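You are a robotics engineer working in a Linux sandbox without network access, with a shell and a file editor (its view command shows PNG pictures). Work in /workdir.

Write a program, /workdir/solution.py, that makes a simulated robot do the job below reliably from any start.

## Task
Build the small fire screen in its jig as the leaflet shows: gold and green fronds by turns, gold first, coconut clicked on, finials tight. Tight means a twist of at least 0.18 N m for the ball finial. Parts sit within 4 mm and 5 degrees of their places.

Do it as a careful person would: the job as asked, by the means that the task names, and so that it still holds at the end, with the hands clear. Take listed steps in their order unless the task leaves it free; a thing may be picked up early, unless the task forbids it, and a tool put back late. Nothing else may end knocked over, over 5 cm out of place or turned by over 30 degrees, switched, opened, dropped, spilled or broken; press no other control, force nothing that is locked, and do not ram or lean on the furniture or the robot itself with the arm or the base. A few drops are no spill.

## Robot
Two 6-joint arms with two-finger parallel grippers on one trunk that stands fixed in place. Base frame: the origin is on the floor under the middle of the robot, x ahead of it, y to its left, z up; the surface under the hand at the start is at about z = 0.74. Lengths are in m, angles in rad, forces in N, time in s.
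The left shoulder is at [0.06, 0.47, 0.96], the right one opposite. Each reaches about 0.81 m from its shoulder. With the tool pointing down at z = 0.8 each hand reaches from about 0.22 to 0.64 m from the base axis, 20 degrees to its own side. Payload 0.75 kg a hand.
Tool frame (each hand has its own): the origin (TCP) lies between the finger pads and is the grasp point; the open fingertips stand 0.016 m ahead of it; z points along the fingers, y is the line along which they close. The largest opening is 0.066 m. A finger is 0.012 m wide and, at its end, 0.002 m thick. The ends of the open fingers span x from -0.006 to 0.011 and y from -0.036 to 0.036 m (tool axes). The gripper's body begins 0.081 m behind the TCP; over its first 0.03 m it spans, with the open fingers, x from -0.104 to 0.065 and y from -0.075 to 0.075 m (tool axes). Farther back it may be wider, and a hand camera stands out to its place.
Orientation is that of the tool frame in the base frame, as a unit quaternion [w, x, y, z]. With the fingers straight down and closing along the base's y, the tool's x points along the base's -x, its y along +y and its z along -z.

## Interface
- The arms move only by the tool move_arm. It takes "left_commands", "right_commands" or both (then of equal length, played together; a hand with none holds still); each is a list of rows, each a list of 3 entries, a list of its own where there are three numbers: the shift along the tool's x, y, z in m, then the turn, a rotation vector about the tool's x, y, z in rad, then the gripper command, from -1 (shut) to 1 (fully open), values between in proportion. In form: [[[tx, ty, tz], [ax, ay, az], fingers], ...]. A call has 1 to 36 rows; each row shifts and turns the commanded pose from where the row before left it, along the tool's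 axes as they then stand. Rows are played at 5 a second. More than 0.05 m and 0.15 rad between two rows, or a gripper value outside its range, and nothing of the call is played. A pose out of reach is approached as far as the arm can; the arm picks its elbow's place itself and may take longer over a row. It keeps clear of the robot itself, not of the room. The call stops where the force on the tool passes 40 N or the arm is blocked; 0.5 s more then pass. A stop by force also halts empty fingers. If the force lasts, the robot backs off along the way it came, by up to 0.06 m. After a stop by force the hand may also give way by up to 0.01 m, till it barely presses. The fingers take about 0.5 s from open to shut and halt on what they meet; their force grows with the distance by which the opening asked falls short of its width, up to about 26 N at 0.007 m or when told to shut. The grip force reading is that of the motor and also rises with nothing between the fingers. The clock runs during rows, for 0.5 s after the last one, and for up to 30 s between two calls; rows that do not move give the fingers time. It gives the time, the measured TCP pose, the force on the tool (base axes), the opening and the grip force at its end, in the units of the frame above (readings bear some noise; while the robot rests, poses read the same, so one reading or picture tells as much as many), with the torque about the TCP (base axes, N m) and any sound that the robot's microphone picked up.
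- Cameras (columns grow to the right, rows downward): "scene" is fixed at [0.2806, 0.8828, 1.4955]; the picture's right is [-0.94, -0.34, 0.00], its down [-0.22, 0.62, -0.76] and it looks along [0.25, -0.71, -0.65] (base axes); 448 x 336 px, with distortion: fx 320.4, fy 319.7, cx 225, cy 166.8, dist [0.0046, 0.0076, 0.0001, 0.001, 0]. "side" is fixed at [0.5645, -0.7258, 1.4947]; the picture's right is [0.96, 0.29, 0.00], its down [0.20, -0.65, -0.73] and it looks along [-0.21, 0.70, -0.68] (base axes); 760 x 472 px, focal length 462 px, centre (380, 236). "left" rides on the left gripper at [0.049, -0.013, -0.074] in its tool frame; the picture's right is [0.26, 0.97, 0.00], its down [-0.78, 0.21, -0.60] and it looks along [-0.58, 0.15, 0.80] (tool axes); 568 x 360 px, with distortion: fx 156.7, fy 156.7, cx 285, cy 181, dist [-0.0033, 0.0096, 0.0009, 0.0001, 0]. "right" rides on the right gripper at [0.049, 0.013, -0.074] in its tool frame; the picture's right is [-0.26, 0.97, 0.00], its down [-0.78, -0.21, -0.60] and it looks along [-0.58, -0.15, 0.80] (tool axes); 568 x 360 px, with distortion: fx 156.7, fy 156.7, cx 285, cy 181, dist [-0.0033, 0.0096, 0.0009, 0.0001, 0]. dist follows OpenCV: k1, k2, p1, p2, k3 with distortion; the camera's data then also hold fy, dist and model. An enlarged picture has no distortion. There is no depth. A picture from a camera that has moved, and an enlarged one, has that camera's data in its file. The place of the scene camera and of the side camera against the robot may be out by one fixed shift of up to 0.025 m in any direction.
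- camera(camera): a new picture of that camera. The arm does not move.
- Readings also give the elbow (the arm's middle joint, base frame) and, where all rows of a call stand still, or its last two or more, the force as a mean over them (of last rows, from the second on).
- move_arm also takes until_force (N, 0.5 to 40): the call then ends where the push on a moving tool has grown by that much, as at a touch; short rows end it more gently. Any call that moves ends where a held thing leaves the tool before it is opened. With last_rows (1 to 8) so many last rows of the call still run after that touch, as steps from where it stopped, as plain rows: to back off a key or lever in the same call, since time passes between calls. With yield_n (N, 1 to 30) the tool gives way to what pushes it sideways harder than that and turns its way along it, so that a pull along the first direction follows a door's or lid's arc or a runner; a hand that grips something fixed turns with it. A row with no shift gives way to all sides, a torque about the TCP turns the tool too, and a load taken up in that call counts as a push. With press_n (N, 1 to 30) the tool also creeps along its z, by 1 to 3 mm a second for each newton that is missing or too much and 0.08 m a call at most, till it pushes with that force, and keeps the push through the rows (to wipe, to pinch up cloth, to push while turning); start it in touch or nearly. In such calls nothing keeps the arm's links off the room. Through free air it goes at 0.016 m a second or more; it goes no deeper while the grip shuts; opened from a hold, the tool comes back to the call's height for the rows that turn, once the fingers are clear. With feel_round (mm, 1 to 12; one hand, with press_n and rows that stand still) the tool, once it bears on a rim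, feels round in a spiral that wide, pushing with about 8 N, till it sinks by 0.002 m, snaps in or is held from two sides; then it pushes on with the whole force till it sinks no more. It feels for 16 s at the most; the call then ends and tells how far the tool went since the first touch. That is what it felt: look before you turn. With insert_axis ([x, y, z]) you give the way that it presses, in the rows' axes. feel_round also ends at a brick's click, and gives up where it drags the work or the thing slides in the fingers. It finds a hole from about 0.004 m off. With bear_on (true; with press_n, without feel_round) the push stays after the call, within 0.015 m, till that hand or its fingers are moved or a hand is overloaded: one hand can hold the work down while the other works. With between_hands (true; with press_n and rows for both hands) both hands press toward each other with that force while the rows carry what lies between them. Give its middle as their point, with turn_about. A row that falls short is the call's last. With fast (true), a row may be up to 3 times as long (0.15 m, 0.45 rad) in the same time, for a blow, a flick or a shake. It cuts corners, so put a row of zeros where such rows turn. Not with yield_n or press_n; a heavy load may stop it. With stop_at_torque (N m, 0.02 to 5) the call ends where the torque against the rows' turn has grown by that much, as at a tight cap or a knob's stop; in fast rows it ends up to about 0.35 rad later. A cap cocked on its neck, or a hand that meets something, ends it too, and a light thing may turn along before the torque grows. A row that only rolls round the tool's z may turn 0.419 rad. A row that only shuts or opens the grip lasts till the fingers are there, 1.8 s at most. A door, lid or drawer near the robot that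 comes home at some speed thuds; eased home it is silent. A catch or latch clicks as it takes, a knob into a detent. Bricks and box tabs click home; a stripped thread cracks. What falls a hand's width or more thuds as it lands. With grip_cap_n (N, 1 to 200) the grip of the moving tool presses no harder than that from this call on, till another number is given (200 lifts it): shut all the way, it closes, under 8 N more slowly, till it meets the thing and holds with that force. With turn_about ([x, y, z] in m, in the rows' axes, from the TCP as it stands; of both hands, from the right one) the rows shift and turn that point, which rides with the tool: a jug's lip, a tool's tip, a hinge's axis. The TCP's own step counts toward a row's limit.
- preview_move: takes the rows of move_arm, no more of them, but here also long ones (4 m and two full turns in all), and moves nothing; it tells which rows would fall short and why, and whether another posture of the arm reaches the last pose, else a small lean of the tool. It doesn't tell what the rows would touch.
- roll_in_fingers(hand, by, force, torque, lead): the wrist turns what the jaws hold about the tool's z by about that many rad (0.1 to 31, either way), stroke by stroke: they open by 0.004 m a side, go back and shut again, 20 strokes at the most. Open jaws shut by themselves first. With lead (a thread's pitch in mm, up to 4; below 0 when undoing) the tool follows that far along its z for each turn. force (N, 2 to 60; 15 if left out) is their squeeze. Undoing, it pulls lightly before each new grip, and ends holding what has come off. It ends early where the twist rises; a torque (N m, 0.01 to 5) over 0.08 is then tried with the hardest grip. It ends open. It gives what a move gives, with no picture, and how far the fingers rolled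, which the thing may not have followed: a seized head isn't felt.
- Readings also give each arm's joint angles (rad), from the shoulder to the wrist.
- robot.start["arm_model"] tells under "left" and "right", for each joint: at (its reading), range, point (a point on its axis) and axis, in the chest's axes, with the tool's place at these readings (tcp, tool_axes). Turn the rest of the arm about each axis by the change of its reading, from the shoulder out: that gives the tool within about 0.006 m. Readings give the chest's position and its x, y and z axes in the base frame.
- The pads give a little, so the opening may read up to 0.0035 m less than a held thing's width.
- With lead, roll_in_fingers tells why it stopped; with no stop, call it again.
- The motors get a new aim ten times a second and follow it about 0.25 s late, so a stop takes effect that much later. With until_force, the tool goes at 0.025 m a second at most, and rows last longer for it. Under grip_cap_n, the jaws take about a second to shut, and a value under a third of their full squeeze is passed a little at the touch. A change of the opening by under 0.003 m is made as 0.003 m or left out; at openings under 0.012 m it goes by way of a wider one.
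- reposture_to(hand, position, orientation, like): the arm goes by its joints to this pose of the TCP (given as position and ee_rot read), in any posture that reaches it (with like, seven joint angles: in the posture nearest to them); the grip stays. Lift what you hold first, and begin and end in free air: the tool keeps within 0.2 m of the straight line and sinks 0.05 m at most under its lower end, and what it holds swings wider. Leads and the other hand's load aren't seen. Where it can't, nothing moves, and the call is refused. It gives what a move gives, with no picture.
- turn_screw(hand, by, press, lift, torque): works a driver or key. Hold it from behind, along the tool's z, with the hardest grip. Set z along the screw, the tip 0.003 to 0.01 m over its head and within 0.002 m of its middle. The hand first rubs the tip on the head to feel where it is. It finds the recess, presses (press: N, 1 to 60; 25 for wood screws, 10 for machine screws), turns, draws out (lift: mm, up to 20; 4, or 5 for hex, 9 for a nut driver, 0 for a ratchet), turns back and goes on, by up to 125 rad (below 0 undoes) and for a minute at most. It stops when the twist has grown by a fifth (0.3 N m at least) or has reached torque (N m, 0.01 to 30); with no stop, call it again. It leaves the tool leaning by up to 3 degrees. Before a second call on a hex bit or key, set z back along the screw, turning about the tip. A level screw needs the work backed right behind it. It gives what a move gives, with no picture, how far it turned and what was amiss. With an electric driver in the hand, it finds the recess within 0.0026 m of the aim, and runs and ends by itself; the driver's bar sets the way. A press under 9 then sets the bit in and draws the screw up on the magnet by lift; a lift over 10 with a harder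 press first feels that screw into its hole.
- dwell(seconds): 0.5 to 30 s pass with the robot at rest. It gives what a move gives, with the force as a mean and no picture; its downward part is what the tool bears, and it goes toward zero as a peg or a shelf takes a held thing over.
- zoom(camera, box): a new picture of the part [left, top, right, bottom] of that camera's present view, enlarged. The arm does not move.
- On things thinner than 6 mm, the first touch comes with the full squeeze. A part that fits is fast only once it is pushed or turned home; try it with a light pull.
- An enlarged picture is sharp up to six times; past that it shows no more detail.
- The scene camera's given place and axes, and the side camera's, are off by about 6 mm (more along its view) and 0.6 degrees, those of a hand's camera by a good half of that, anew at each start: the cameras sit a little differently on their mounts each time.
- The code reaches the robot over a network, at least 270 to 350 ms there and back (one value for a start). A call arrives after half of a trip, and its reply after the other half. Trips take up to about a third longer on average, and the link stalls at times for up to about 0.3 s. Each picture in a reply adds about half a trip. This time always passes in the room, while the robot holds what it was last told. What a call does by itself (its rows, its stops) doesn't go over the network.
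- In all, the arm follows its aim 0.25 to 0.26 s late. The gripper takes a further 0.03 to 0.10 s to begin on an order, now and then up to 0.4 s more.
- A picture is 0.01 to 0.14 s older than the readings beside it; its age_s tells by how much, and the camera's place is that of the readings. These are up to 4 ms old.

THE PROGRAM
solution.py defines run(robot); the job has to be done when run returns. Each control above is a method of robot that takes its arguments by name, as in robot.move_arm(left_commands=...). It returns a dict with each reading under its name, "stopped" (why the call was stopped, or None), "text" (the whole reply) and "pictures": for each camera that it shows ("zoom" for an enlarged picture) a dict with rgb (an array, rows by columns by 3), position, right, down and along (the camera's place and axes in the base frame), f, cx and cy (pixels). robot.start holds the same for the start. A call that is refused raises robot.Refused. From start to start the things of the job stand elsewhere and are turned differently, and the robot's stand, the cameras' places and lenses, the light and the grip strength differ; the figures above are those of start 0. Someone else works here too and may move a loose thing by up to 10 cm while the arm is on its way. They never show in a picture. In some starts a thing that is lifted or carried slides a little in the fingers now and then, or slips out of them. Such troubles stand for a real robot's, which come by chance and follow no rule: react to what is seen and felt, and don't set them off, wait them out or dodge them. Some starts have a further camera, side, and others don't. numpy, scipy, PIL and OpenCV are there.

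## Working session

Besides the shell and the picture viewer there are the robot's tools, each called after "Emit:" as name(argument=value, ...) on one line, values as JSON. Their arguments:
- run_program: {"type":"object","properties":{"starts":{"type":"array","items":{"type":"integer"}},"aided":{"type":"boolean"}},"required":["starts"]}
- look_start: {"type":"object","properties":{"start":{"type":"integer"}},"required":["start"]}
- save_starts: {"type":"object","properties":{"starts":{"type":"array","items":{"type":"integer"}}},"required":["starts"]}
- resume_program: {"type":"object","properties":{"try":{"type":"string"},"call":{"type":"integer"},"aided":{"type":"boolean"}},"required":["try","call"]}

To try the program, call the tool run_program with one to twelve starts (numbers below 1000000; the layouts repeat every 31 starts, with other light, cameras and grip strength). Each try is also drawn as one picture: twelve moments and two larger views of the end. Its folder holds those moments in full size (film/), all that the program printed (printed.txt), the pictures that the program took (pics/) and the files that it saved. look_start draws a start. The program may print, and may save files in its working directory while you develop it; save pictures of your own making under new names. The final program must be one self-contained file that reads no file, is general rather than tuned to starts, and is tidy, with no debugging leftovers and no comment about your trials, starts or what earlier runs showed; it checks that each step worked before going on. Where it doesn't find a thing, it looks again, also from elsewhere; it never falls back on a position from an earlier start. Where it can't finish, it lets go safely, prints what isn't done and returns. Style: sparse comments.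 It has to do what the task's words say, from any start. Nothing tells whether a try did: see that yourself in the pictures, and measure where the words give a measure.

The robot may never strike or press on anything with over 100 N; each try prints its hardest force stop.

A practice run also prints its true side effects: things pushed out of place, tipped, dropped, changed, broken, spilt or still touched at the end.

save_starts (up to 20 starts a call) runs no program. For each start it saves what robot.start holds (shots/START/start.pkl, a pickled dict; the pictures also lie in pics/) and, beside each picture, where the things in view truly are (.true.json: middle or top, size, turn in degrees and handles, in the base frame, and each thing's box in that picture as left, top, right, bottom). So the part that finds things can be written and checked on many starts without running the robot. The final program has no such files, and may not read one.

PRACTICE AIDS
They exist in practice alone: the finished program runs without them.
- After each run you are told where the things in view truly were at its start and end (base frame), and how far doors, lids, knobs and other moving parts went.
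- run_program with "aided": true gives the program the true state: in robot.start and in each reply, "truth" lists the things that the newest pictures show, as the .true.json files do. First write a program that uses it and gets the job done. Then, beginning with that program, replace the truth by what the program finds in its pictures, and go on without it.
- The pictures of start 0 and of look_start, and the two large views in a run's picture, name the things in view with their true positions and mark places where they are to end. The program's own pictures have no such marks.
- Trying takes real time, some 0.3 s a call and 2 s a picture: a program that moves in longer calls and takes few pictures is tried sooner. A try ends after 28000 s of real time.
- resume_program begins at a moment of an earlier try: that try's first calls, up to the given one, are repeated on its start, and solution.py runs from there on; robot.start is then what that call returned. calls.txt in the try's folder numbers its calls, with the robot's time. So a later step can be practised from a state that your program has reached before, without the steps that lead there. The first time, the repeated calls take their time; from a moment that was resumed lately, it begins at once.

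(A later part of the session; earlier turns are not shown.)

Emit:
run_program(starts=[124,125,126,127,129,130,131,134,135,139,145,152], aided=true)

```text
start 124: the program ran to its end; ended at 2179 s after 994 calls; force stops 0; side effects: none; picture: runs/018_start124/film.png
truly, at the start (base frame, m): socketed copper rail middle [0.369, 0.1, 0.796], turned -90.0 degrees; plain copper rail middle [0.3, 0.1, 0.782], turned -90.0 degrees; arched foot middle [0.414, -0.329, 0.805], turned -94.0 degrees; copper upright middle [0.548, -0.339, 0.875], turned -94.0 degrees; arched foot middle [0.45, -0.419, 0.796], turned 96.0 degrees; copper upright middle [0.594, -0.397, 0.875], turned -94.0 degrees; brass mesh panel middle [0.543, 0.59, 0.859], turned 0.0 degrees; palm trunk middle [0.489, 0.145, 0.76], turned -179.0 degrees; drooping gold frond middle [0.572, 0.363, 0.813], turned -92.0 degrees; arching gold frond middle [0.508, 0.389, 0.799], turned -92.0 degrees; rising gold frond middle [0.437, 0.395, 0.794], turned -92.0 degrees; upright gold frond middle [0.372, 0.379, 0.816], turned -92.0 degrees; drooping green frond middle [0.647, -0.175, 0.813], turned -94.0 degrees; arching green frond middle [0.581, -0.194, 0.799], turned -94.0 degrees; rising green frond middle [0.509, -0.193, 0.794], turned -94.0 degrees; upright green frond middle [0.446, -0.171, 0.816], turned -94.0 degrees
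truly, at the end (base frame, m): socketed copper rail middle [0.513, 0.11, 0.814], turned -90.0 degrees; plain copper rail middle [0.534, 0.11, 1.026], turned 90.0 degrees; arched foot middle [0.535, -0.05, 0.797], turned -90.0 degrees; copper upright middle [0.534, -0.05, 0.936], turned -132.0 degrees; arched foot middle [0.535, 0.27, 0.797], turned 90.0 degrees; copper upright middle [0.534, 0.27, 0.936], turned -116.0 degrees; brass mesh panel middle [0.534, 0.112, 0.918], turned -90.0 degrees; palm trunk middle [0.493, 0.037, 0.894], turned -90.0 degrees; drooping gold frond middle [0.491, 0.079, 0.885], turned -91.0 degrees; arching gold frond middle [0.494, 0.102, 0.922], turned -90.0 degrees; rising gold frond middle [0.491, 0.105, 0.968], turned -90.0 degrees; upright gold frond middle [0.496, 0.087, 1.005], turned -94.0 degrees; drooping green frond middle [0.49, 0.027, 0.893], turned -90.0 degrees; arching green frond middle [0.494, 0.005, 0.931], turned -90.0 degrees; rising green frond middle [0.49, 0.003, 0.978], turned -91.0 degrees; upright green frond middle [0.495, 0.019, 1.012], turned -90.0 degrees
the foot has moved
The fire screen is built.

start 125: the program did not end by itself; ended at 558 s after 325 calls; force stops 0; side effects: none; picture: runs/018_start125/film.png
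truly, at the start (base frame, m): socketed copper rail middle [0.422, 0.014, 0.796], turned -93.0 degrees; plain copper rail middle [0.354, 0.017, 0.782], turned -93.0 degrees; arched foot middle [0.497, -0.526, 0.804], turned 176.0 degrees; copper upright middle [0.59, -0.447, 0.875], turned -97.0 degrees; arched foot middle [0.449, -0.561, 0.796], turned 175.0 degrees; copper upright middle [0.633, -0.508, 0.875], turned -97.0 degrees; brass mesh panel middle [0.524, 0.436, 0.859], turned 2.0 degrees; palm trunk middle [0.584, 0.509, 0.76], turned 166.0 degrees; drooping gold frond middle [0.648, 0.269, 0.813], turned -90.0 degrees; arching gold frond middle [0.583, 0.293, 0.799], turned -90.0 degrees; rising gold frond middle [0.512, 0.297, 0.794], turned -90.0 degrees; upright gold frond middle [0.447, 0.279, 0.816], turned -90.0 degrees; drooping green frond middle [0.637, -0.253, 0.813], turned -89.0 degrees; arching green frond middle [0.572, -0.277, 0.799], turned -90.0 degrees; rising green frond middle [0.501, -0.282, 0.794], turned -89.0 degrees; upright green frond middle [0.437, -0.264, 0.816], turned -90.0 degrees
truly, at the end (base frame, m): socketed copper rail middle [0.563, 0.01, 0.814], turned -90.0 degrees; plain copper rail middle [0.354, 0.017, 0.782], turned -93.0 degrees; arched foot middle [0.585, -0.15, 0.797], turned -90.0 degrees; copper upright middle [0.59, -0.447, 0.875], turned -97.0 degrees; arched foot middle [0.585, 0.17, 0.797], turned -90.0 degrees; copper upright middle [0.633, -0.508, 0.875], turned -97.0 degrees; brass mesh panel middle [0.524, 0.436, 0.859], turned 2.0 degrees; palm trunk middle [0.541, -0.062, 0.894], turned -90.0 degrees; drooping gold frond middle [0.539, -0.021, 0.885], turned -90.0 degrees; arching gold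 frond middle [0.541, 0.001, 0.919], turned -90.0 degrees; rising gold frond middle [0.51, 0.298, 0.794], turned -90.0 degrees; upright gold frond middle [0.446, 0.28, 0.816], turned -90.0 degrees; drooping green frond middle [0.539, -0.073, 0.893], turned -90.0 degrees; arching green frond middle [0.541, -0.094, 0.929], turned -90.0 degrees; rising green frond middle [0.501, -0.282, 0.794], turned -89.0 degrees; upright green frond middle [0.436, -0.264, 0.816], turned -89.0 degrees

start 126: the program ran to its end; ended at 2741 s after 1217 calls; force stops 0; side effects: none; picture: runs/018_start126/film.png
truly, at the start (base frame, m): socketed copper rail middle [0.383, -0.003, 0.796], turned -89.0 degrees; plain copper rail middle [0.314, -0.005, 0.782], turned -89.0 degrees; arched foot middle [0.348, -0.528, 0.787], turned 94.0 degrees; copper upright middle [0.548, -0.409, 0.875], turned -91.0 degrees; arched foot middle [0.412, -0.462, 0.805], turned -91.0 degrees; copper upright middle [0.597, -0.464, 0.875], turned -91.0 degrees; brass mesh panel middle [0.464, 0.497, 0.859], turned 14.0 degrees; palm trunk middle [0.477, -0.003, 0.761], turned -57.0 degrees; drooping gold frond middle [0.58, 0.27, 0.813], turned -87.0 degrees; arching gold frond middle [0.514, 0.29, 0.799], turned -87.0 degrees; rising gold frond middle [0.442, 0.29, 0.794], turned -87.0 degrees; upright gold frond middle [0.379, 0.268, 0.816], turned -87.0 degrees; drooping green frond middle [0.613, -0.267, 0.813], turned -92.0 degrees; arching green frond middle [0.547, -0.289, 0.799], turned -92.0 degrees; rising green frond middle [0.476, -0.29, 0.794], turned -92.0 degrees; upright green frond middle [0.412, -0.27, 0.816], turned -92.0 degrees
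truly, at the end (base frame, m): socketed copper rail middle [0.514, 0.01, 0.814], turned -90.0 degrees; plain copper rail middle [0.534, 0.01, 1.026], turned -90.0 degrees; arched foot middle [0.535, -0.15, 0.797], turned -90.0 degrees; copper upright middle [0.534, -0.15, 0.936], turned -134.0 degrees; arched foot middle [0.535, 0.17, 0.797], turned -90.0 degrees; copper upright middle [0.535, 0.17, 0.936], turned -16.0 degrees; brass mesh panel middle [0.535, 0.011, 0.918], turned -90.0 degrees; palm trunk middle [0.493, -0.063, 0.894], turned -90.0 degrees; drooping gold frond middle [0.49, -0.021, 0.885], turned -90.0 degrees; arching gold frond middle [0.493, 0.002, 0.922], turned -90.0 degrees; rising gold frond middle [0.491, 0.005, 0.968], turned -90.0 degrees; upright gold frond middle [0.495, -0.013, 1.005], turned -93.0 degrees; drooping green frond middle [0.49, -0.073, 0.893], turned -90.0 degrees; arching green frond middle [0.494, -0.095, 0.931], turned -90.0 degrees; rising green frond middle [0.488, -0.097, 0.978], turned -93.0 degrees; upright green frond middle [0.495, -0.081, 1.012], turned -90.0 degrees
the rising gold frond sticks to the gold rack
no grip brings the upright gold frond to its place
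the plain rail does not sit in its place
the plain rail does not sit in its place
the plain rail does not sit in its place
no grip brings the plain rail to its place
the plain rail has moved
The fire screen is built.

start 127: the program ran to its end; ended at 2825 s after 1287 calls; force stops 0; side effects: none; picture: runs/018_start127/film.png
truly, at the start (base frame, m): socketed copper rail middle [0.374, 0.106, 0.796], turned -91.0 degrees; plain copper rail middle [0.305, 0.107, 0.782], turned -91.0 degrees; arched foot middle [0.436, -0.377, 0.805], turned -69.0 degrees; copper upright middle [0.562, -0.328, 0.875], turned -69.0 degrees; arched foot middle [0.521, -0.454, 0.796], turned 146.0 degrees; copper upright middle [0.628, -0.361, 0.875], turned -69.0 degrees; brass mesh panel middle [0.444, 0.559, 0.859], turned 9.0 degrees; palm trunk middle [0.462, 0.12, 0.76], turned -168.0 degrees; drooping gold frond middle [0.598, 0.369, 0.813], turned -90.0 degrees; arching gold frond middle [0.533, 0.393, 0.799], turned -90.0 degrees; rising gold frond middle [0.462, 0.397, 0.794], turned -90.0 degrees; upright gold frond middle [0.397, 0.379, 0.816], turned -90.0 degrees; drooping green frond middle [0.599, -0.156, 0.813], turned -90.0 degrees; arching green frond middle [0.534, -0.18, 0.799], turned -90.0 degrees; rising green frond middle [0.463, -0.183, 0.794], turned -90.0 degrees; upright green frond middle [0.398, -0.165, 0.816], turned -90.0 degrees
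truly, at the end (base frame, m): socketed copper rail middle [0.514, 0.11, 0.814], turned -90.0 degrees; plain copper rail middle [0.535, 0.11, 1.026], turned 90.0 degrees; arched foot middle [0.535, 0.27, 0.797], turned 90.0 degrees; copper upright middle [0.535, -0.05, 0.935], turned -89.0 degrees; arched foot middle [0.535, -0.05, 0.797], turned -90.0 degrees; copper upright middle [0.535, 0.27, 0.935], turned -1.0 degrees; brass mesh panel middle [0.535, 0.11, 0.917], turned -90.0 degrees; palm trunk middle [0.493, 0.037, 0.894], turned -90.0 degrees; drooping gold frond middle [0.491, 0.079, 0.885], turned -90.0 degrees; arching gold frond middle [0.494, 0.102, 0.922], turned -90.0 degrees; rising gold frond middle [0.492, 0.106, 0.968], turned -91.0 degrees; upright gold frond middle [0.496, 0.087, 1.005], turned -94.0 degrees; drooping green frond middle [0.491, 0.027, 0.893], turned -90.0 degrees; arching green frond middle [0.494, 0.005, 0.931], turned -91.0 degrees; rising green frond middle [0.487, 0.003, 0.978], turned -94.0 degrees; upright green frond middle [0.495, 0.019, 1.012], turned -90.0 degrees
the left arm cannot follow a straight line
no clear path for the left arm
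the left arm cannot follow a straight line
the hand is blocked at the finial
the finial does not go in
The fire screen is built.

start 129: the program ran to its end; ended at 4415 s after 2157 calls; force stops 0; side effects: none; picture: runs/018_start129/film.png
truly, at the start (base frame, m): socketed copper rail middle [0.375, 0.118, 0.796], turned -92.0 degrees; plain copper rail middle [0.306, 0.12, 0.782], turned -92.0 degrees; arched foot middle [0.424, -0.347, 0.805], turned -106.0 degrees; copper upright middle [0.554, -0.384, 0.875], turned -106.0 degrees; arched foot middle [0.449, -0.475, 0.787], turned -124.0 degrees; copper upright middle [0.587, -0.451, 0.875], turned -106.0 degrees; brass mesh panel middle [0.436, 0.55, 0.859], turned 1.0 degrees; palm trunk middle [0.331, 0.495, 0.76], turned 157.0 degrees; drooping gold frond middle [0.584, 0.38, 0.813], turned -91.0 degrees; arching gold frond middle [0.519, 0.405, 0.799], turned -91.0 degrees; rising gold frond middle [0.448, 0.41, 0.794], turned -91.0 degrees; upright gold frond middle [0.383, 0.392, 0.816], turned -91.0 degrees; drooping green frond middle [0.596, -0.172, 0.813], turned -93.0 degrees; arching green frond middle [0.53, -0.193, 0.799], turned -93.0 degrees; rising green frond middle [0.459, -0.192, 0.794], turned -93.0 degrees; upright green frond middle [0.395, -0.171, 0.816], turned -93.0 degrees
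truly, at the end (base frame, m): socketed copper rail middle [0.513, 0.11, 0.814], turned -90.0 degrees; plain copper rail middle [0.534, 0.11, 1.026], turned -90.0 degrees; arched foot middle [0.535, -0.05, 0.797], turned -90.0 degrees; copper upright middle [0.535, 0.27, 0.936], turned -15.0 degrees; arched foot middle [0.535, 0.27, 0.797], turned -90.0 degrees; copper upright middle [0.534, -0.05, 0.936], turned -102.0 degrees; brass mesh panel middle [0.535, 0.111, 0.917], turned -90.0 degrees; palm trunk middle [0.493, 0.037, 0.894], turned -90.0 degrees; drooping gold frond middle [0.49, 0.079, 0.885], turned -90.0 degrees; arching gold frond middle [0.494, 0.102, 0.922], turned -90.0 degrees; rising gold frond middle [0.491, 0.105, 0.968], turned -91.0 degrees; upright gold frond middle [0.495, 0.087, 1.005], turned -91.0 degrees; drooping green frond middle [0.49, 0.027, 0.893], turned -90.0 degrees; arching green frond middle [0.494, 0.005, 0.931], turned -91.0 degrees; rising green frond middle [0.489, 0.003, 0.978], turned -93.0 degrees; upright green frond middle [0.495, 0.019, 1.012], turned -90.0 degrees
the plain rail does not sit in its place
the plain rail does not sit in its place
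the plain rail does not sit in its place
the plain rail does not sit in its place
the plain rail does not sit in its place
the plain rail does not sit in its place
the plain rail does not sit in its place
the plain rail does not sit in its place
the plain rail does not sit in its place
the plain rail does not sit in its place
the plain rail does not sit in its place
the plain rail does not sit in its place
the plain rail does not sit in its place
the plain rail does not sit in its place
the plain rail does not sit in its place
the plain rail does not sit in its place
the hand is blocked at the finial
the left arm cannot follow a straight line
a move was stopped: stopped in row 19 (left hand): the held thing left the tool; the commanded pose is now the measured one
a move was stopped: stopped in row 21 (left hand): the held thing left the tool; the commanded pose is now the measured one
The fire screen is built.

start 130: the program ran to its end; ended at 2860 s after 1312 calls; force stops 0; side effects: none; picture: runs/018_start130/film.png
truly, at the start (base frame, m): socketed copper rail middle [0.389, 0.11, 0.796], turned -90.0 degrees; plain copper rail middle [0.32, 0.11, 0.782], turned -90.0 degrees; arched foot middle [0.281, -0.353, 0.787], turned -174.0 degrees; copper upright middle [0.616, -0.34, 0.875], turned -90.0 degrees; arched foot middle [0.494, -0.478, 0.752], turned -179.0 degrees; copper upright middle [0.666, -0.395, 0.875], turned -90.0 degrees; brass mesh panel middle [0.519, 0.6, 0.859], turned -13.0 degrees; palm trunk middle [0.496, 0.238, 0.761], turned 170.0 degrees; drooping gold frond middle [0.598, 0.369, 0.813], turned -90.0 degrees; arching gold frond middle [0.533, 0.393, 0.799], turned -90.0 degrees; rising gold frond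 middle [0.462, 0.397, 0.794], turned -90.0 degrees; upright gold frond middle [0.397, 0.379, 0.816], turned -90.0 degrees; drooping green frond middle [0.636, -0.193, 0.813], turned -96.0 degrees; arching green frond middle [0.569, -0.211, 0.799], turned -96.0 degrees; rising green frond middle [0.498, -0.207, 0.794], turned -96.0 degrees; upright green frond middle [0.436, -0.183, 0.816], turned -96.0 degrees
truly, at the end (base frame, m): socketed copper rail middle [0.513, 0.11, 0.814], turned -90.0 degrees; plain copper rail middle [0.533, 0.11, 1.026], turned -90.0 degrees; arched foot middle [0.535, 0.27, 0.797], turned -90.0 degrees; copper upright middle [0.534, -0.05, 0.936], turned -86.0 degrees; arched foot middle [0.535, -0.05, 0.797], turned -90.0 degrees; copper upright middle [0.534, 0.27, 0.936], turned -122.0 degrees; brass mesh panel middle [0.534, 0.111, 0.917], turned -90.0 degrees; palm trunk middle [0.492, 0.037, 0.894], turned -90.0 degrees; drooping gold frond middle [0.49, 0.079, 0.885], turned -90.0 degrees; arching gold frond middle [0.493, 0.102, 0.922], turned -90.0 degrees; rising gold frond middle [0.49, 0.105, 0.968], turned -90.0 degrees; upright gold frond middle [0.495, 0.087, 1.005], turned -94.0 degrees; drooping green frond middle [0.49, 0.027, 0.893], turned -90.0 degrees; arching green frond middle [0.493, 0.005, 0.931], turned -90.0 degrees; rising green frond middle [0.489, 0.003, 0.977], turned -91.0 degrees; upright green frond middle [0.493, 0.019, 1.012], turned -90.0 degrees
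a move was stopped: stopped in row 20 (left hand): the held thing left the tool; the commanded pose is now the measured one
a move was stopped: stopped in row 18 (left hand): the held thing left the tool; the commanded pose is now the measured one
a move was stopped: stopped in row 19 (left hand): the held thing left the tool; the commanded pose is now the measured one
a move was stopped: stopped in row 15 (left hand): the held thing left the tool; the commanded pose is now the measured one
The fire screen is built.

start 131: the program ran to its end; ended at 1084 s after 588 calls; force stops 0; side effects: none; picture: runs/018_start131/film.png
truly, at the start (base frame, m): socketed copper rail middle [0.389, 0.16, 0.796], turned -90.0 degrees; plain copper rail middle [0.32, 0.16, 0.782], turned -90.0 degrees; arched foot middle [0.48, -0.379, 0.796], turned 113.0 degrees; copper upright middle [0.59, -0.269, 0.875], turned -84.0 degrees; arched foot middle [0.578, -0.371, 0.796], turned 4.0 degrees; copper upright middle [0.645, -0.319, 0.875], turned -84.0 degrees; brass mesh panel middle [0.446, 0.6, 0.859], turned -6.0 degrees; palm trunk middle [0.46, 0.236, 0.764], turned 167.0 degrees; drooping gold frond middle [0.615, 0.411, 0.813], turned -90.0 degrees; arching gold frond middle [0.55, 0.435, 0.799], turned -90.0 degrees; rising gold frond middle [0.479, 0.439, 0.794], turned -90.0 degrees; upright gold frond middle [0.414, 0.421, 0.816], turned -90.0 degrees; drooping green frond middle [0.61, -0.109, 0.813], turned -86.0 degrees; arching green frond middle [0.547, -0.138, 0.799], turned -86.0 degrees; rising green frond middle [0.476, -0.147, 0.794], turned -86.0 degrees; upright green frond middle [0.41, -0.133, 0.816], turned -86.0 degrees
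truly, at the end (base frame, m): socketed copper rail middle [0.514, 0.16, 0.814], turned -90.0 degrees; plain copper rail middle [0.325, 0.155, 0.782], turned -89.0 degrees; arched foot middle [0.535, 0.32, 0.797], turned -90.0 degrees; copper upright middle [0.655, 0.21, 0.763], turned -131.0 degrees; arched foot middle [0.535, 0.0, 0.797], turned 90.0 degrees; copper upright middle [0.645, -0.319, 0.875], turned -84.0 degrees; brass mesh panel middle [0.446, 0.6, 0.859], turned -6.0 degrees; palm trunk middle [0.492, 0.087, 0.894], turned -90.0 degrees; drooping gold frond middle [0.489, 0.129, 0.884], turned -90.0 degrees; arching gold frond middle [0.492, 0.152, 0.922], turned -90.0 degrees; rising gold frond middle [0.489, 0.155, 0.968], turned -90.0 degrees; upright gold frond middle [0.491, 0.137, 1.005], turned -90.0 degrees; drooping green frond middle [0.49, 0.077, 0.893], turned -90.0 degrees; arching green frond middle [0.492, 0.055, 0.931], turned -90.0 degrees; rising green frond middle [0.489, 0.053, 0.977], turned -90.0 degrees; upright green frond middle [0.492, 0.069, 1.012], turned -90.0 degrees
a move was stopped: the trunk slipped out
the foot has moved
the upright is not where it was expected
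no clear path for the left arm
no clear path for the left arm
no clear path for the left arm
no clear path for the left arm
no clear path for the left arm
no clear path for the left arm
no clear path for the left arm
no clear path for the left arm
no clear path for the left arm
no clear path for the left arm
no clear path for the left arm
no clear path for the left arm
no clear path for the left arm
no clear path for the left arm
no clear path for the left arm
no clear path for the left arm
no clear path for the left arm
Not done: upright, upright, panel, plain rail, finial, finial

start 134: the program ran to its end; ended at 2308 s after 1067 calls; force stops 0; side effects: none; picture: runs/018_start134/film.png
truly, at the start (base frame, m): socketed copper rail middle [0.439, 0.11, 0.796], turned -90.0 degrees; plain copper rail middle [0.37, 0.11, 0.782], turned -90.0 degrees; arched foot middle [0.483, -0.319, 0.796], turned -70.0 degrees; copper upright middle [0.597, -0.35, 0.875], turned -99.0 degrees; arched foot middle [0.413, -0.482, 0.752], turned -75.0 degrees; copper upright middle [0.638, -0.412, 0.875], turned -99.0 degrees; brass mesh panel middle [0.562, 0.598, 0.859], turned -7.0 degrees; palm trunk middle [0.566, 0.314, 0.75], turned 111.0 degrees; drooping gold frond middle [0.648, 0.369, 0.813], turned -90.0 degrees; arching gold frond middle [0.583, 0.393, 0.799], turned -90.0 degrees; rising gold frond middle [0.664, 0.387, 0.768], turned 168.0 degrees; upright gold frond middle [0.447, 0.379, 0.816], turned -90.0 degrees; drooping green frond middle [0.664, -0.174, 0.813], turned -90.0 degrees; arching green frond middle [0.599, -0.198, 0.799], turned -90.0 degrees; rising green frond middle [0.528, -0.202, 0.794], turned -90.0 degrees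; upright green frond middle [0.463, -0.184, 0.816], turned -90.0 degrees
truly, at the end (base frame, m): socketed copper rail middle [0.564, 0.11, 0.814], turned -90.0 degrees; plain copper rail middle [0.585, 0.11, 1.026], turned -90.0 degrees; arched foot middle [0.585, 0.27, 0.797], turned 90.0 degrees; copper upright middle [0.585, 0.27, 0.936], turned -8.0 degrees; arched foot middle [0.585, -0.05, 0.797], turned -90.0 degrees; copper upright middle [0.584, -0.05, 0.936], turned -103.0 degrees; brass mesh panel middle [0.585, 0.111, 0.918], turned -90.0 degrees; palm trunk middle [0.543, 0.038, 0.894], turned -90.0 degrees; drooping gold frond middle [0.54, 0.079, 0.885], turned -89.0 degrees; arching gold frond middle [0.543, 0.103, 0.922], turned -90.0 degrees; rising gold frond middle [0.541, 0.106, 0.968], turned -90.0 degrees; upright gold frond middle [0.546, 0.087, 1.006], turned -94.0 degrees; drooping green frond middle [0.541, 0.027, 0.893], turned -90.0 degrees; arching green frond middle [0.544, 0.005, 0.931], turned -90.0 degrees; rising green frond middle [0.54, 0.003, 0.978], turned -91.0 degrees; upright green frond middle [0.545, 0.019, 1.012], turned -90.0 degrees
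a move was stopped: stopped in row 15 (left hand): the held thing left the tool; the commanded pose is now the measured one
a move was stopped: stopped in row 16 (left hand): the held thing left the tool; the commanded pose is now the measured one
The fire screen is built.

start 135: the program ran to its end; ended at 2392 s after 1082 calls; force stops 0; side effects: none; picture: runs/018_start135/film.png
truly, at the start (base frame, m): socketed copper rail middle [0.379, 0.119, 0.796], turned -89.0 degrees; plain copper rail middle [0.31, 0.119, 0.782], turned -89.0 degrees; arched foot middle [0.434, -0.324, 0.805], turned 75.0 degrees; copper upright middle [0.545, -0.314, 0.875], turned -93.0 degrees; arched foot middle [0.38, -0.452, 0.787], turned -77.0 degrees; copper upright middle [0.591, -0.372, 0.875], turned -93.0 degrees; brass mesh panel middle [0.447, 0.601, 0.859], turned -13.0 degrees; palm trunk middle [0.332, 0.456, 0.768], turned -88.0 degrees; drooping gold frond middle [0.58, 0.381, 0.813], turned -87.0 degrees; arching gold frond middle [0.514, 0.401, 0.799], turned -87.0 degrees; rising gold frond middle [0.443, 0.4, 0.794], turned -87.0 degrees; upright gold frond middle [0.379, 0.378, 0.816], turned -87.0 degrees; drooping green frond middle [0.608, -0.161, 0.813], turned -91.0 degrees; arching green frond middle [0.542, -0.183, 0.799], turned -92.0 degrees; rising green frond middle [0.471, -0.185, 0.794], turned -91.0 degrees; upright green frond middle [0.407, -0.165, 0.816], turned -92.0 degrees
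truly, at the end (base frame, m): socketed copper rail middle [0.513, 0.11, 0.814], turned -90.0 degrees; plain copper rail middle [0.534, 0.11, 1.026], turned 90.0 degrees; arched foot middle [0.535, 0.27, 0.797], turned -90.0 degrees; copper upright middle [0.534, 0.27, 0.936], turned 49.0 degrees; arched foot middle [0.535, -0.05, 0.797], turned 90.0 degrees; copper upright middle [0.534, -0.05, 0.936], turned -116.0 degrees; brass mesh panel middle [0.534, 0.111, 0.917], turned -90.0 degrees; palm trunk middle [0.492, 0.038, 0.894], turned -90.0 degrees; drooping gold frond middle [0.49, 0.079, 0.885], turned -90.0 degrees; arching gold frond middle [0.493, 0.103, 0.922], turned -89.0 degrees; rising gold frond middle [0.491, 0.106, 0.968], turned -90.0 degrees; upright gold frond middle [0.495, 0.087, 1.005], turned -94.0 degrees; drooping green frond middle [0.49, 0.028, 0.893], turned -90.0 degrees; arching green frond middle [0.493, 0.005, 0.931], turned -90.0 degrees; rising green frond middle [0.489, 0.003, 0.978], turned -92.0 degrees; upright green frond middle [0.494, 0.019, 1.012], turned -90.0 degrees
a move was stopped: stopped in row 23 (left hand): the held thing left the tool; the commanded pose is now the measured one
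a move was stopped: stopped in row 21 (left hand): the held thing left the tool; the commanded pose is now the measured one
a move was stopped: stopped in row 18 (left hand): the held thing left the tool; the commanded pose is now the measured one
The fire screen is built.

start 139: the program ran to its end; ended at 2853 s after 1268 calls; force stops 0; side effects: none; picture: runs/018_start139/film.png
truly, at the start (base frame, m): socketed copper rail middle [0.372, 0.062, 0.796], turned -91.0 degrees; plain copper rail middle [0.304, 0.063, 0.782], turned -91.0 degrees; arched foot middle [0.381, -0.364, 0.805], turned -98.0 degrees; copper upright middle [0.515, -0.382, 0.875], turned -98.0 degrees; arched foot middle [0.444, -0.494, 0.796], turned -45.0 degrees; copper upright middle [0.557, -0.443, 0.875], turned -98.0 degrees; brass mesh panel middle [0.515, 0.534, 0.859], turned 3.0 degrees; palm trunk middle [0.615, 0.097, 0.76], turned 134.0 degrees; drooping gold frond middle [0.587, 0.348, 0.813], turned -91.0 degrees; arching gold frond middle [0.522, 0.372, 0.799], turned -91.0 degrees; rising gold frond middle [0.451, 0.377, 0.794], turned -91.0 degrees; upright gold frond middle [0.386, 0.359, 0.816], turned -91.0 degrees; drooping green frond middle [0.576, -0.201, 0.813], turned -88.0 degrees; arching green frond middle [0.512, -0.227, 0.799], turned -89.0 degrees; rising green frond middle [0.441, -0.232, 0.794], turned -89.0 degrees; upright green frond middle [0.376, -0.216, 0.816], turned -89.0 degrees
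truly, at the end (base frame, m): socketed copper rail middle [0.514, 0.06, 0.814], turned -90.0 degrees; plain copper rail middle [0.534, 0.06, 1.026], turned -90.0 degrees; arched foot middle [0.535, -0.1, 0.797], turned 90.0 degrees; copper upright middle [0.535, -0.1, 0.935], turned -130.0 degrees; arched foot middle [0.535, 0.22, 0.797], turned 90.0 degrees; copper upright middle [0.535, 0.22, 0.935], turned 44.0 degrees; brass mesh panel middle [0.535, 0.06, 0.917], turned -90.0 degrees; palm trunk middle [0.493, -0.012, 0.894], turned -90.0 degrees; drooping gold frond middle [0.49, 0.029, 0.885], turned -90.0 degrees; arching gold frond middle [0.494, 0.053, 0.922], turned -90.0 degrees; rising gold frond middle [0.491, 0.055, 0.968], turned -90.0 degrees; upright gold frond middle [0.496, 0.037, 1.005], turned -94.0 degrees; drooping green frond middle [0.49, -0.023, 0.893], turned -90.0 degrees; arching green frond middle [0.494, -0.045, 0.931], turned -90.0 degrees; rising green frond middle [0.49, -0.047, 0.978], turned -92.0 degrees; upright green frond middle [0.495, -0.031, 1.012], turned -90.0 degrees
The fire screen is built.

start 145: the program ran to its end; ended at 1272 s after 650 calls; force stops 0; side effects: none; picture: runs/018_start145/film.png
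truly, at the start (base frame, m): socketed copper rail middle [0.425, 0.126, 0.796], turned -87.0 degrees; plain copper rail middle [0.356, 0.123, 0.782], turned -87.0 degrees; arched foot middle [0.443, -0.38, 0.796], turned -178.0 degrees; copper upright middle [0.572, -0.305, 0.875], turned -88.0 degrees; arched foot middle [0.659, -0.442, 0.787], turned -115.0 degrees; copper upright middle [0.623, -0.359, 0.875], turned -88.0 degrees; brass mesh panel middle [0.517, 0.572, 0.859], turned 6.0 degrees; palm trunk middle [0.62, 0.201, 0.76], turned -58.0 degrees; drooping gold frond middle [0.652, 0.369, 0.813], turned -90.0 degrees; arching gold frond middle [0.587, 0.393, 0.799], turned -90.0 degrees; rising gold frond middle [0.516, 0.397, 0.794], turned -90.0 degrees; upright gold frond middle [0.451, 0.38, 0.816], turned -90.0 degrees; drooping green frond middle [0.648, -0.149, 0.813], turned -90.0 degrees; arching green frond middle [0.583, -0.173, 0.799], turned -90.0 degrees; rising green frond middle [0.512, -0.177, 0.794], turned -90.0 degrees; upright green frond middle [0.447, -0.159, 0.816], turned -90.0 degrees
truly, at the end (base frame, m): socketed copper rail middle [0.564, 0.11, 0.814], turned -90.0 degrees; plain copper rail middle [0.586, 0.11, 1.026], turned 90.0 degrees; arched foot middle [0.585, 0.27, 0.797], turned 90.0 degrees; copper upright middle [0.585, 0.27, 0.935], turned 16.0 degrees; arched foot middle [0.585, -0.05, 0.797], turned -90.0 degrees; copper upright middle [0.585, -0.05, 0.935], turned -104.0 degrees; brass mesh panel middle [0.586, 0.11, 0.917], turned -90.0 degrees; palm trunk middle [0.543, 0.038, 0.894], turned -90.0 degrees; drooping gold frond middle [0.539, 0.079, 0.885], turned -86.0 degrees; arching gold frond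 middle [0.543, 0.101, 0.92], turned -90.0 degrees; rising gold frond middle [0.516, 0.397, 0.794], turned -90.0 degrees; upright gold frond middle [0.451, 0.38, 0.816], turned -90.0 degrees; drooping green frond middle [0.541, 0.03, 0.893], turned -90.0 degrees; arching green frond middle [0.505, -0.03, 0.75], turned 179.0 degrees; rising green frond middle [0.452, -0.179, 0.794], turned -87.0 degrees; upright green frond middle [0.389, -0.165, 0.818], turned -87.0 degrees
the arching green frond sticks to the green rack
the arching green frond is not where it was expected
the arching green frond is not seen in the fingers
the arching green frond is not seen in the fingers
the arching green frond is not seen in the fingers
the arching green frond is not seen in the fingers
the arching green frond is not seen in the fingers
the arching green frond is not seen in the fingers
the arching green frond is not seen in the fingers
the arching green frond is not seen in the fingers
the arching green frond is not seen in the fingers
the arching green frond is not seen in the fingers
the arching green frond is not seen in the fingers
the arching green frond is not seen in the fingers
the arching green frond is not seen in the fingers
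Not done: arching green frond, rising gold frond, rising green frond, upright gold frond, upright green frond, coconut, upright, upright, panel, plain rail, finial, finial
the hand is blocked at the plain rail
the finial is not where it was expected
no grip brings the finial to its place
no grip brings the finial to its place
the finial is not where it was expected
no grip brings the finial to its place
no grip brings the finial to its place
no grip brings the finial to its place
no grip brings the finial to its place
no grip brings the finial to its place
no grip brings the finial to its place
no grip brings the finial to its place
no grip brings the finial to its place
no grip brings the finial to its place
no grip brings the finial to its place
no grip brings the finial to its place
no grip brings the finial to its place
no grip brings the finial to its place
no grip brings the finial to its place
Not done: finial, finial

start 152: the program ran to its end; ended at 2580 s after 1195 calls; force stops 0; side effects: none; picture: runs/018_start152/film.png
truly, at the start (base frame, m): socketed copper rail middle [0.423, 0.128, 0.796], turned -89.0 degrees; plain copper rail middle [0.354, 0.127, 0.782], turned -89.0 degrees; arched foot middle [0.48, -0.431, 0.787], turned 112.0 degrees; copper upright middle [0.664, -0.328, 0.875], turned -99.0 degrees; arched foot middle [0.617, -0.375, 0.796], turned 171.0 degrees; copper upright middle [0.705, -0.39, 0.875], turned -99.0 degrees; brass mesh panel middle [0.573, 0.6, 0.859], turned -3.0 degrees; palm trunk middle [0.583, 0.231, 0.76], turned -150.0 degrees; drooping gold frond middle [0.648, 0.369, 0.813], turned -90.0 degrees; arching gold frond middle [0.583, 0.393, 0.799], turned -90.0 degrees; rising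 gold frond middle [0.512, 0.397, 0.794], turned -90.0 degrees; upright gold frond middle [0.447, 0.379, 0.816], turned -90.0 degrees; drooping green frond middle [0.648, -0.149, 0.813], turned -90.0 degrees; arching green frond middle [0.583, -0.173, 0.799], turned -90.0 degrees; rising green frond middle [0.512, -0.177, 0.794], turned -90.0 degrees; upright green frond middle [0.447, -0.159, 0.816], turned -90.0 degrees
truly, at the end (base frame, m): socketed copper rail middle [0.564, 0.11, 0.814], turned -90.0 degrees; plain copper rail middle [0.584, 0.109, 1.026], turned -90.0 degrees; arched foot middle [0.585, -0.05, 0.797], turned 90.0 degrees; copper upright middle [0.585, 0.27, 0.936], turned -57.0 degrees; arched foot middle [0.585, 0.27, 0.797], turned -90.0 degrees; copper upright middle [0.584, -0.05, 0.936], turned -89.0 degrees; brass mesh panel middle [0.585, 0.109, 0.917], turned -90.0 degrees; palm trunk middle [0.542, 0.037, 0.894], turned -90.0 degrees; drooping gold frond middle [0.54, 0.079, 0.885], turned -90.0 degrees; arching gold frond middle [0.543, 0.102, 0.922], turned -90.0 degrees; rising gold frond middle [0.54, 0.105, 0.968], turned -90.0 degrees; upright gold frond middle [0.545, 0.087, 1.005], turned -93.0 degrees; drooping green frond middle [0.54, 0.027, 0.893], turned -90.0 degrees; arching green frond middle [0.543, 0.005, 0.931], turned -90.0 degrees; rising green frond middle [0.539, 0.003, 0.978], turned -91.0 degrees; upright green frond middle [0.544, 0.019, 1.012], turned -90.0 degrees
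the rising gold frond sticks to the gold rack
a move was stopped: the coconut slipped out
the panel does not sit in its channel
The fire screen is built.
```

```bash
cd /workdir; ls; ls runs | tail -14; wc -l src/*; cat dev/cfg.py; tail -5 runs/018_start125/printed.txt | cut -c1-250; tail -5 runs/018_start125/log.txt | cut -c1-250
```

```text
build.py
ck
dev
final.py
lg
lr
ls_
lv
mont.py
pics
runs
shots
solution.py
src
st
start0
v
017_start95
017_start97
018_start124
018_start125
018_start126
018_start127
018_start129
018_start130
018_start131
018_start134
018_start135
018_start139
018_start145
018_start152
   293 src/a_geom.py
   161 src/b_models.py
   202 src/c_view.py
   145 src/d_fit.py
   179 src/e_arm.py
   303 src/f_scene.py
   444 src/g_plan.py
   199 src/h_kit.py
   122 src/i_motion.py
   206 src/j_sight.py
   345 src/k_fitting.py
   285 src/l_job.py
  2884 total
def go(J,r,ck):
    step=J.step; once=[]
    def step2(seat):
        if seat.name=='plain rail' and not once and not J.sight.doubted and r.num%2:
            once.append(1); straighten_panel(J)
        step(seat)
    J.step=step2
    try: J.assemble() if J.scene.jig.found else J.build()
    except Trouble as t:
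        r.log('TROUBLE',t)
        if 3<J.seats.index(J.next_seat())<13:
            r.log('SKIP',J.next_seat().name); J.wind_up(); J.seats=[s for k,s in enumerate(J.seats) if s.part or k>12]
            try: J.assemble()
            except Trouble as t: r.log('TROUBLE',t)
    J.wind_up(); r.log('END',[s.name for s in J.seats if not s.part][:1])
[320 551s c58]   misfit [1.78 0.41 0.4 ] [-0.3  0.3  1.8]mm [-0.2 -0.3 -0.2]deg
[322 555s c58]   glide 0.0 [0.2 0.2 0.8]mm [ 0.2 -0.1  0. ]deg [5.9 4.3 0.1] [-0.01 -0.11 -0.05] 
[324 555s c58] look arching green frond ['right', 'left'] [0.4 1.  0. ]mm [ 4.9  3.  -0.1]deg arching g:0.81/1327 trunk:0.83/900 socketed :0.89/1345 foot:0.62/52 jig:0.79/758 f:0.97/156 f:0.90/400
[324 555s c58]   misfit [1.62 0.94 5.47] [-0.2  1.   1.6]mm [ 4.8  2.7 -0.3]deg
[325 558s c58] ===== arching green frond call 325
```

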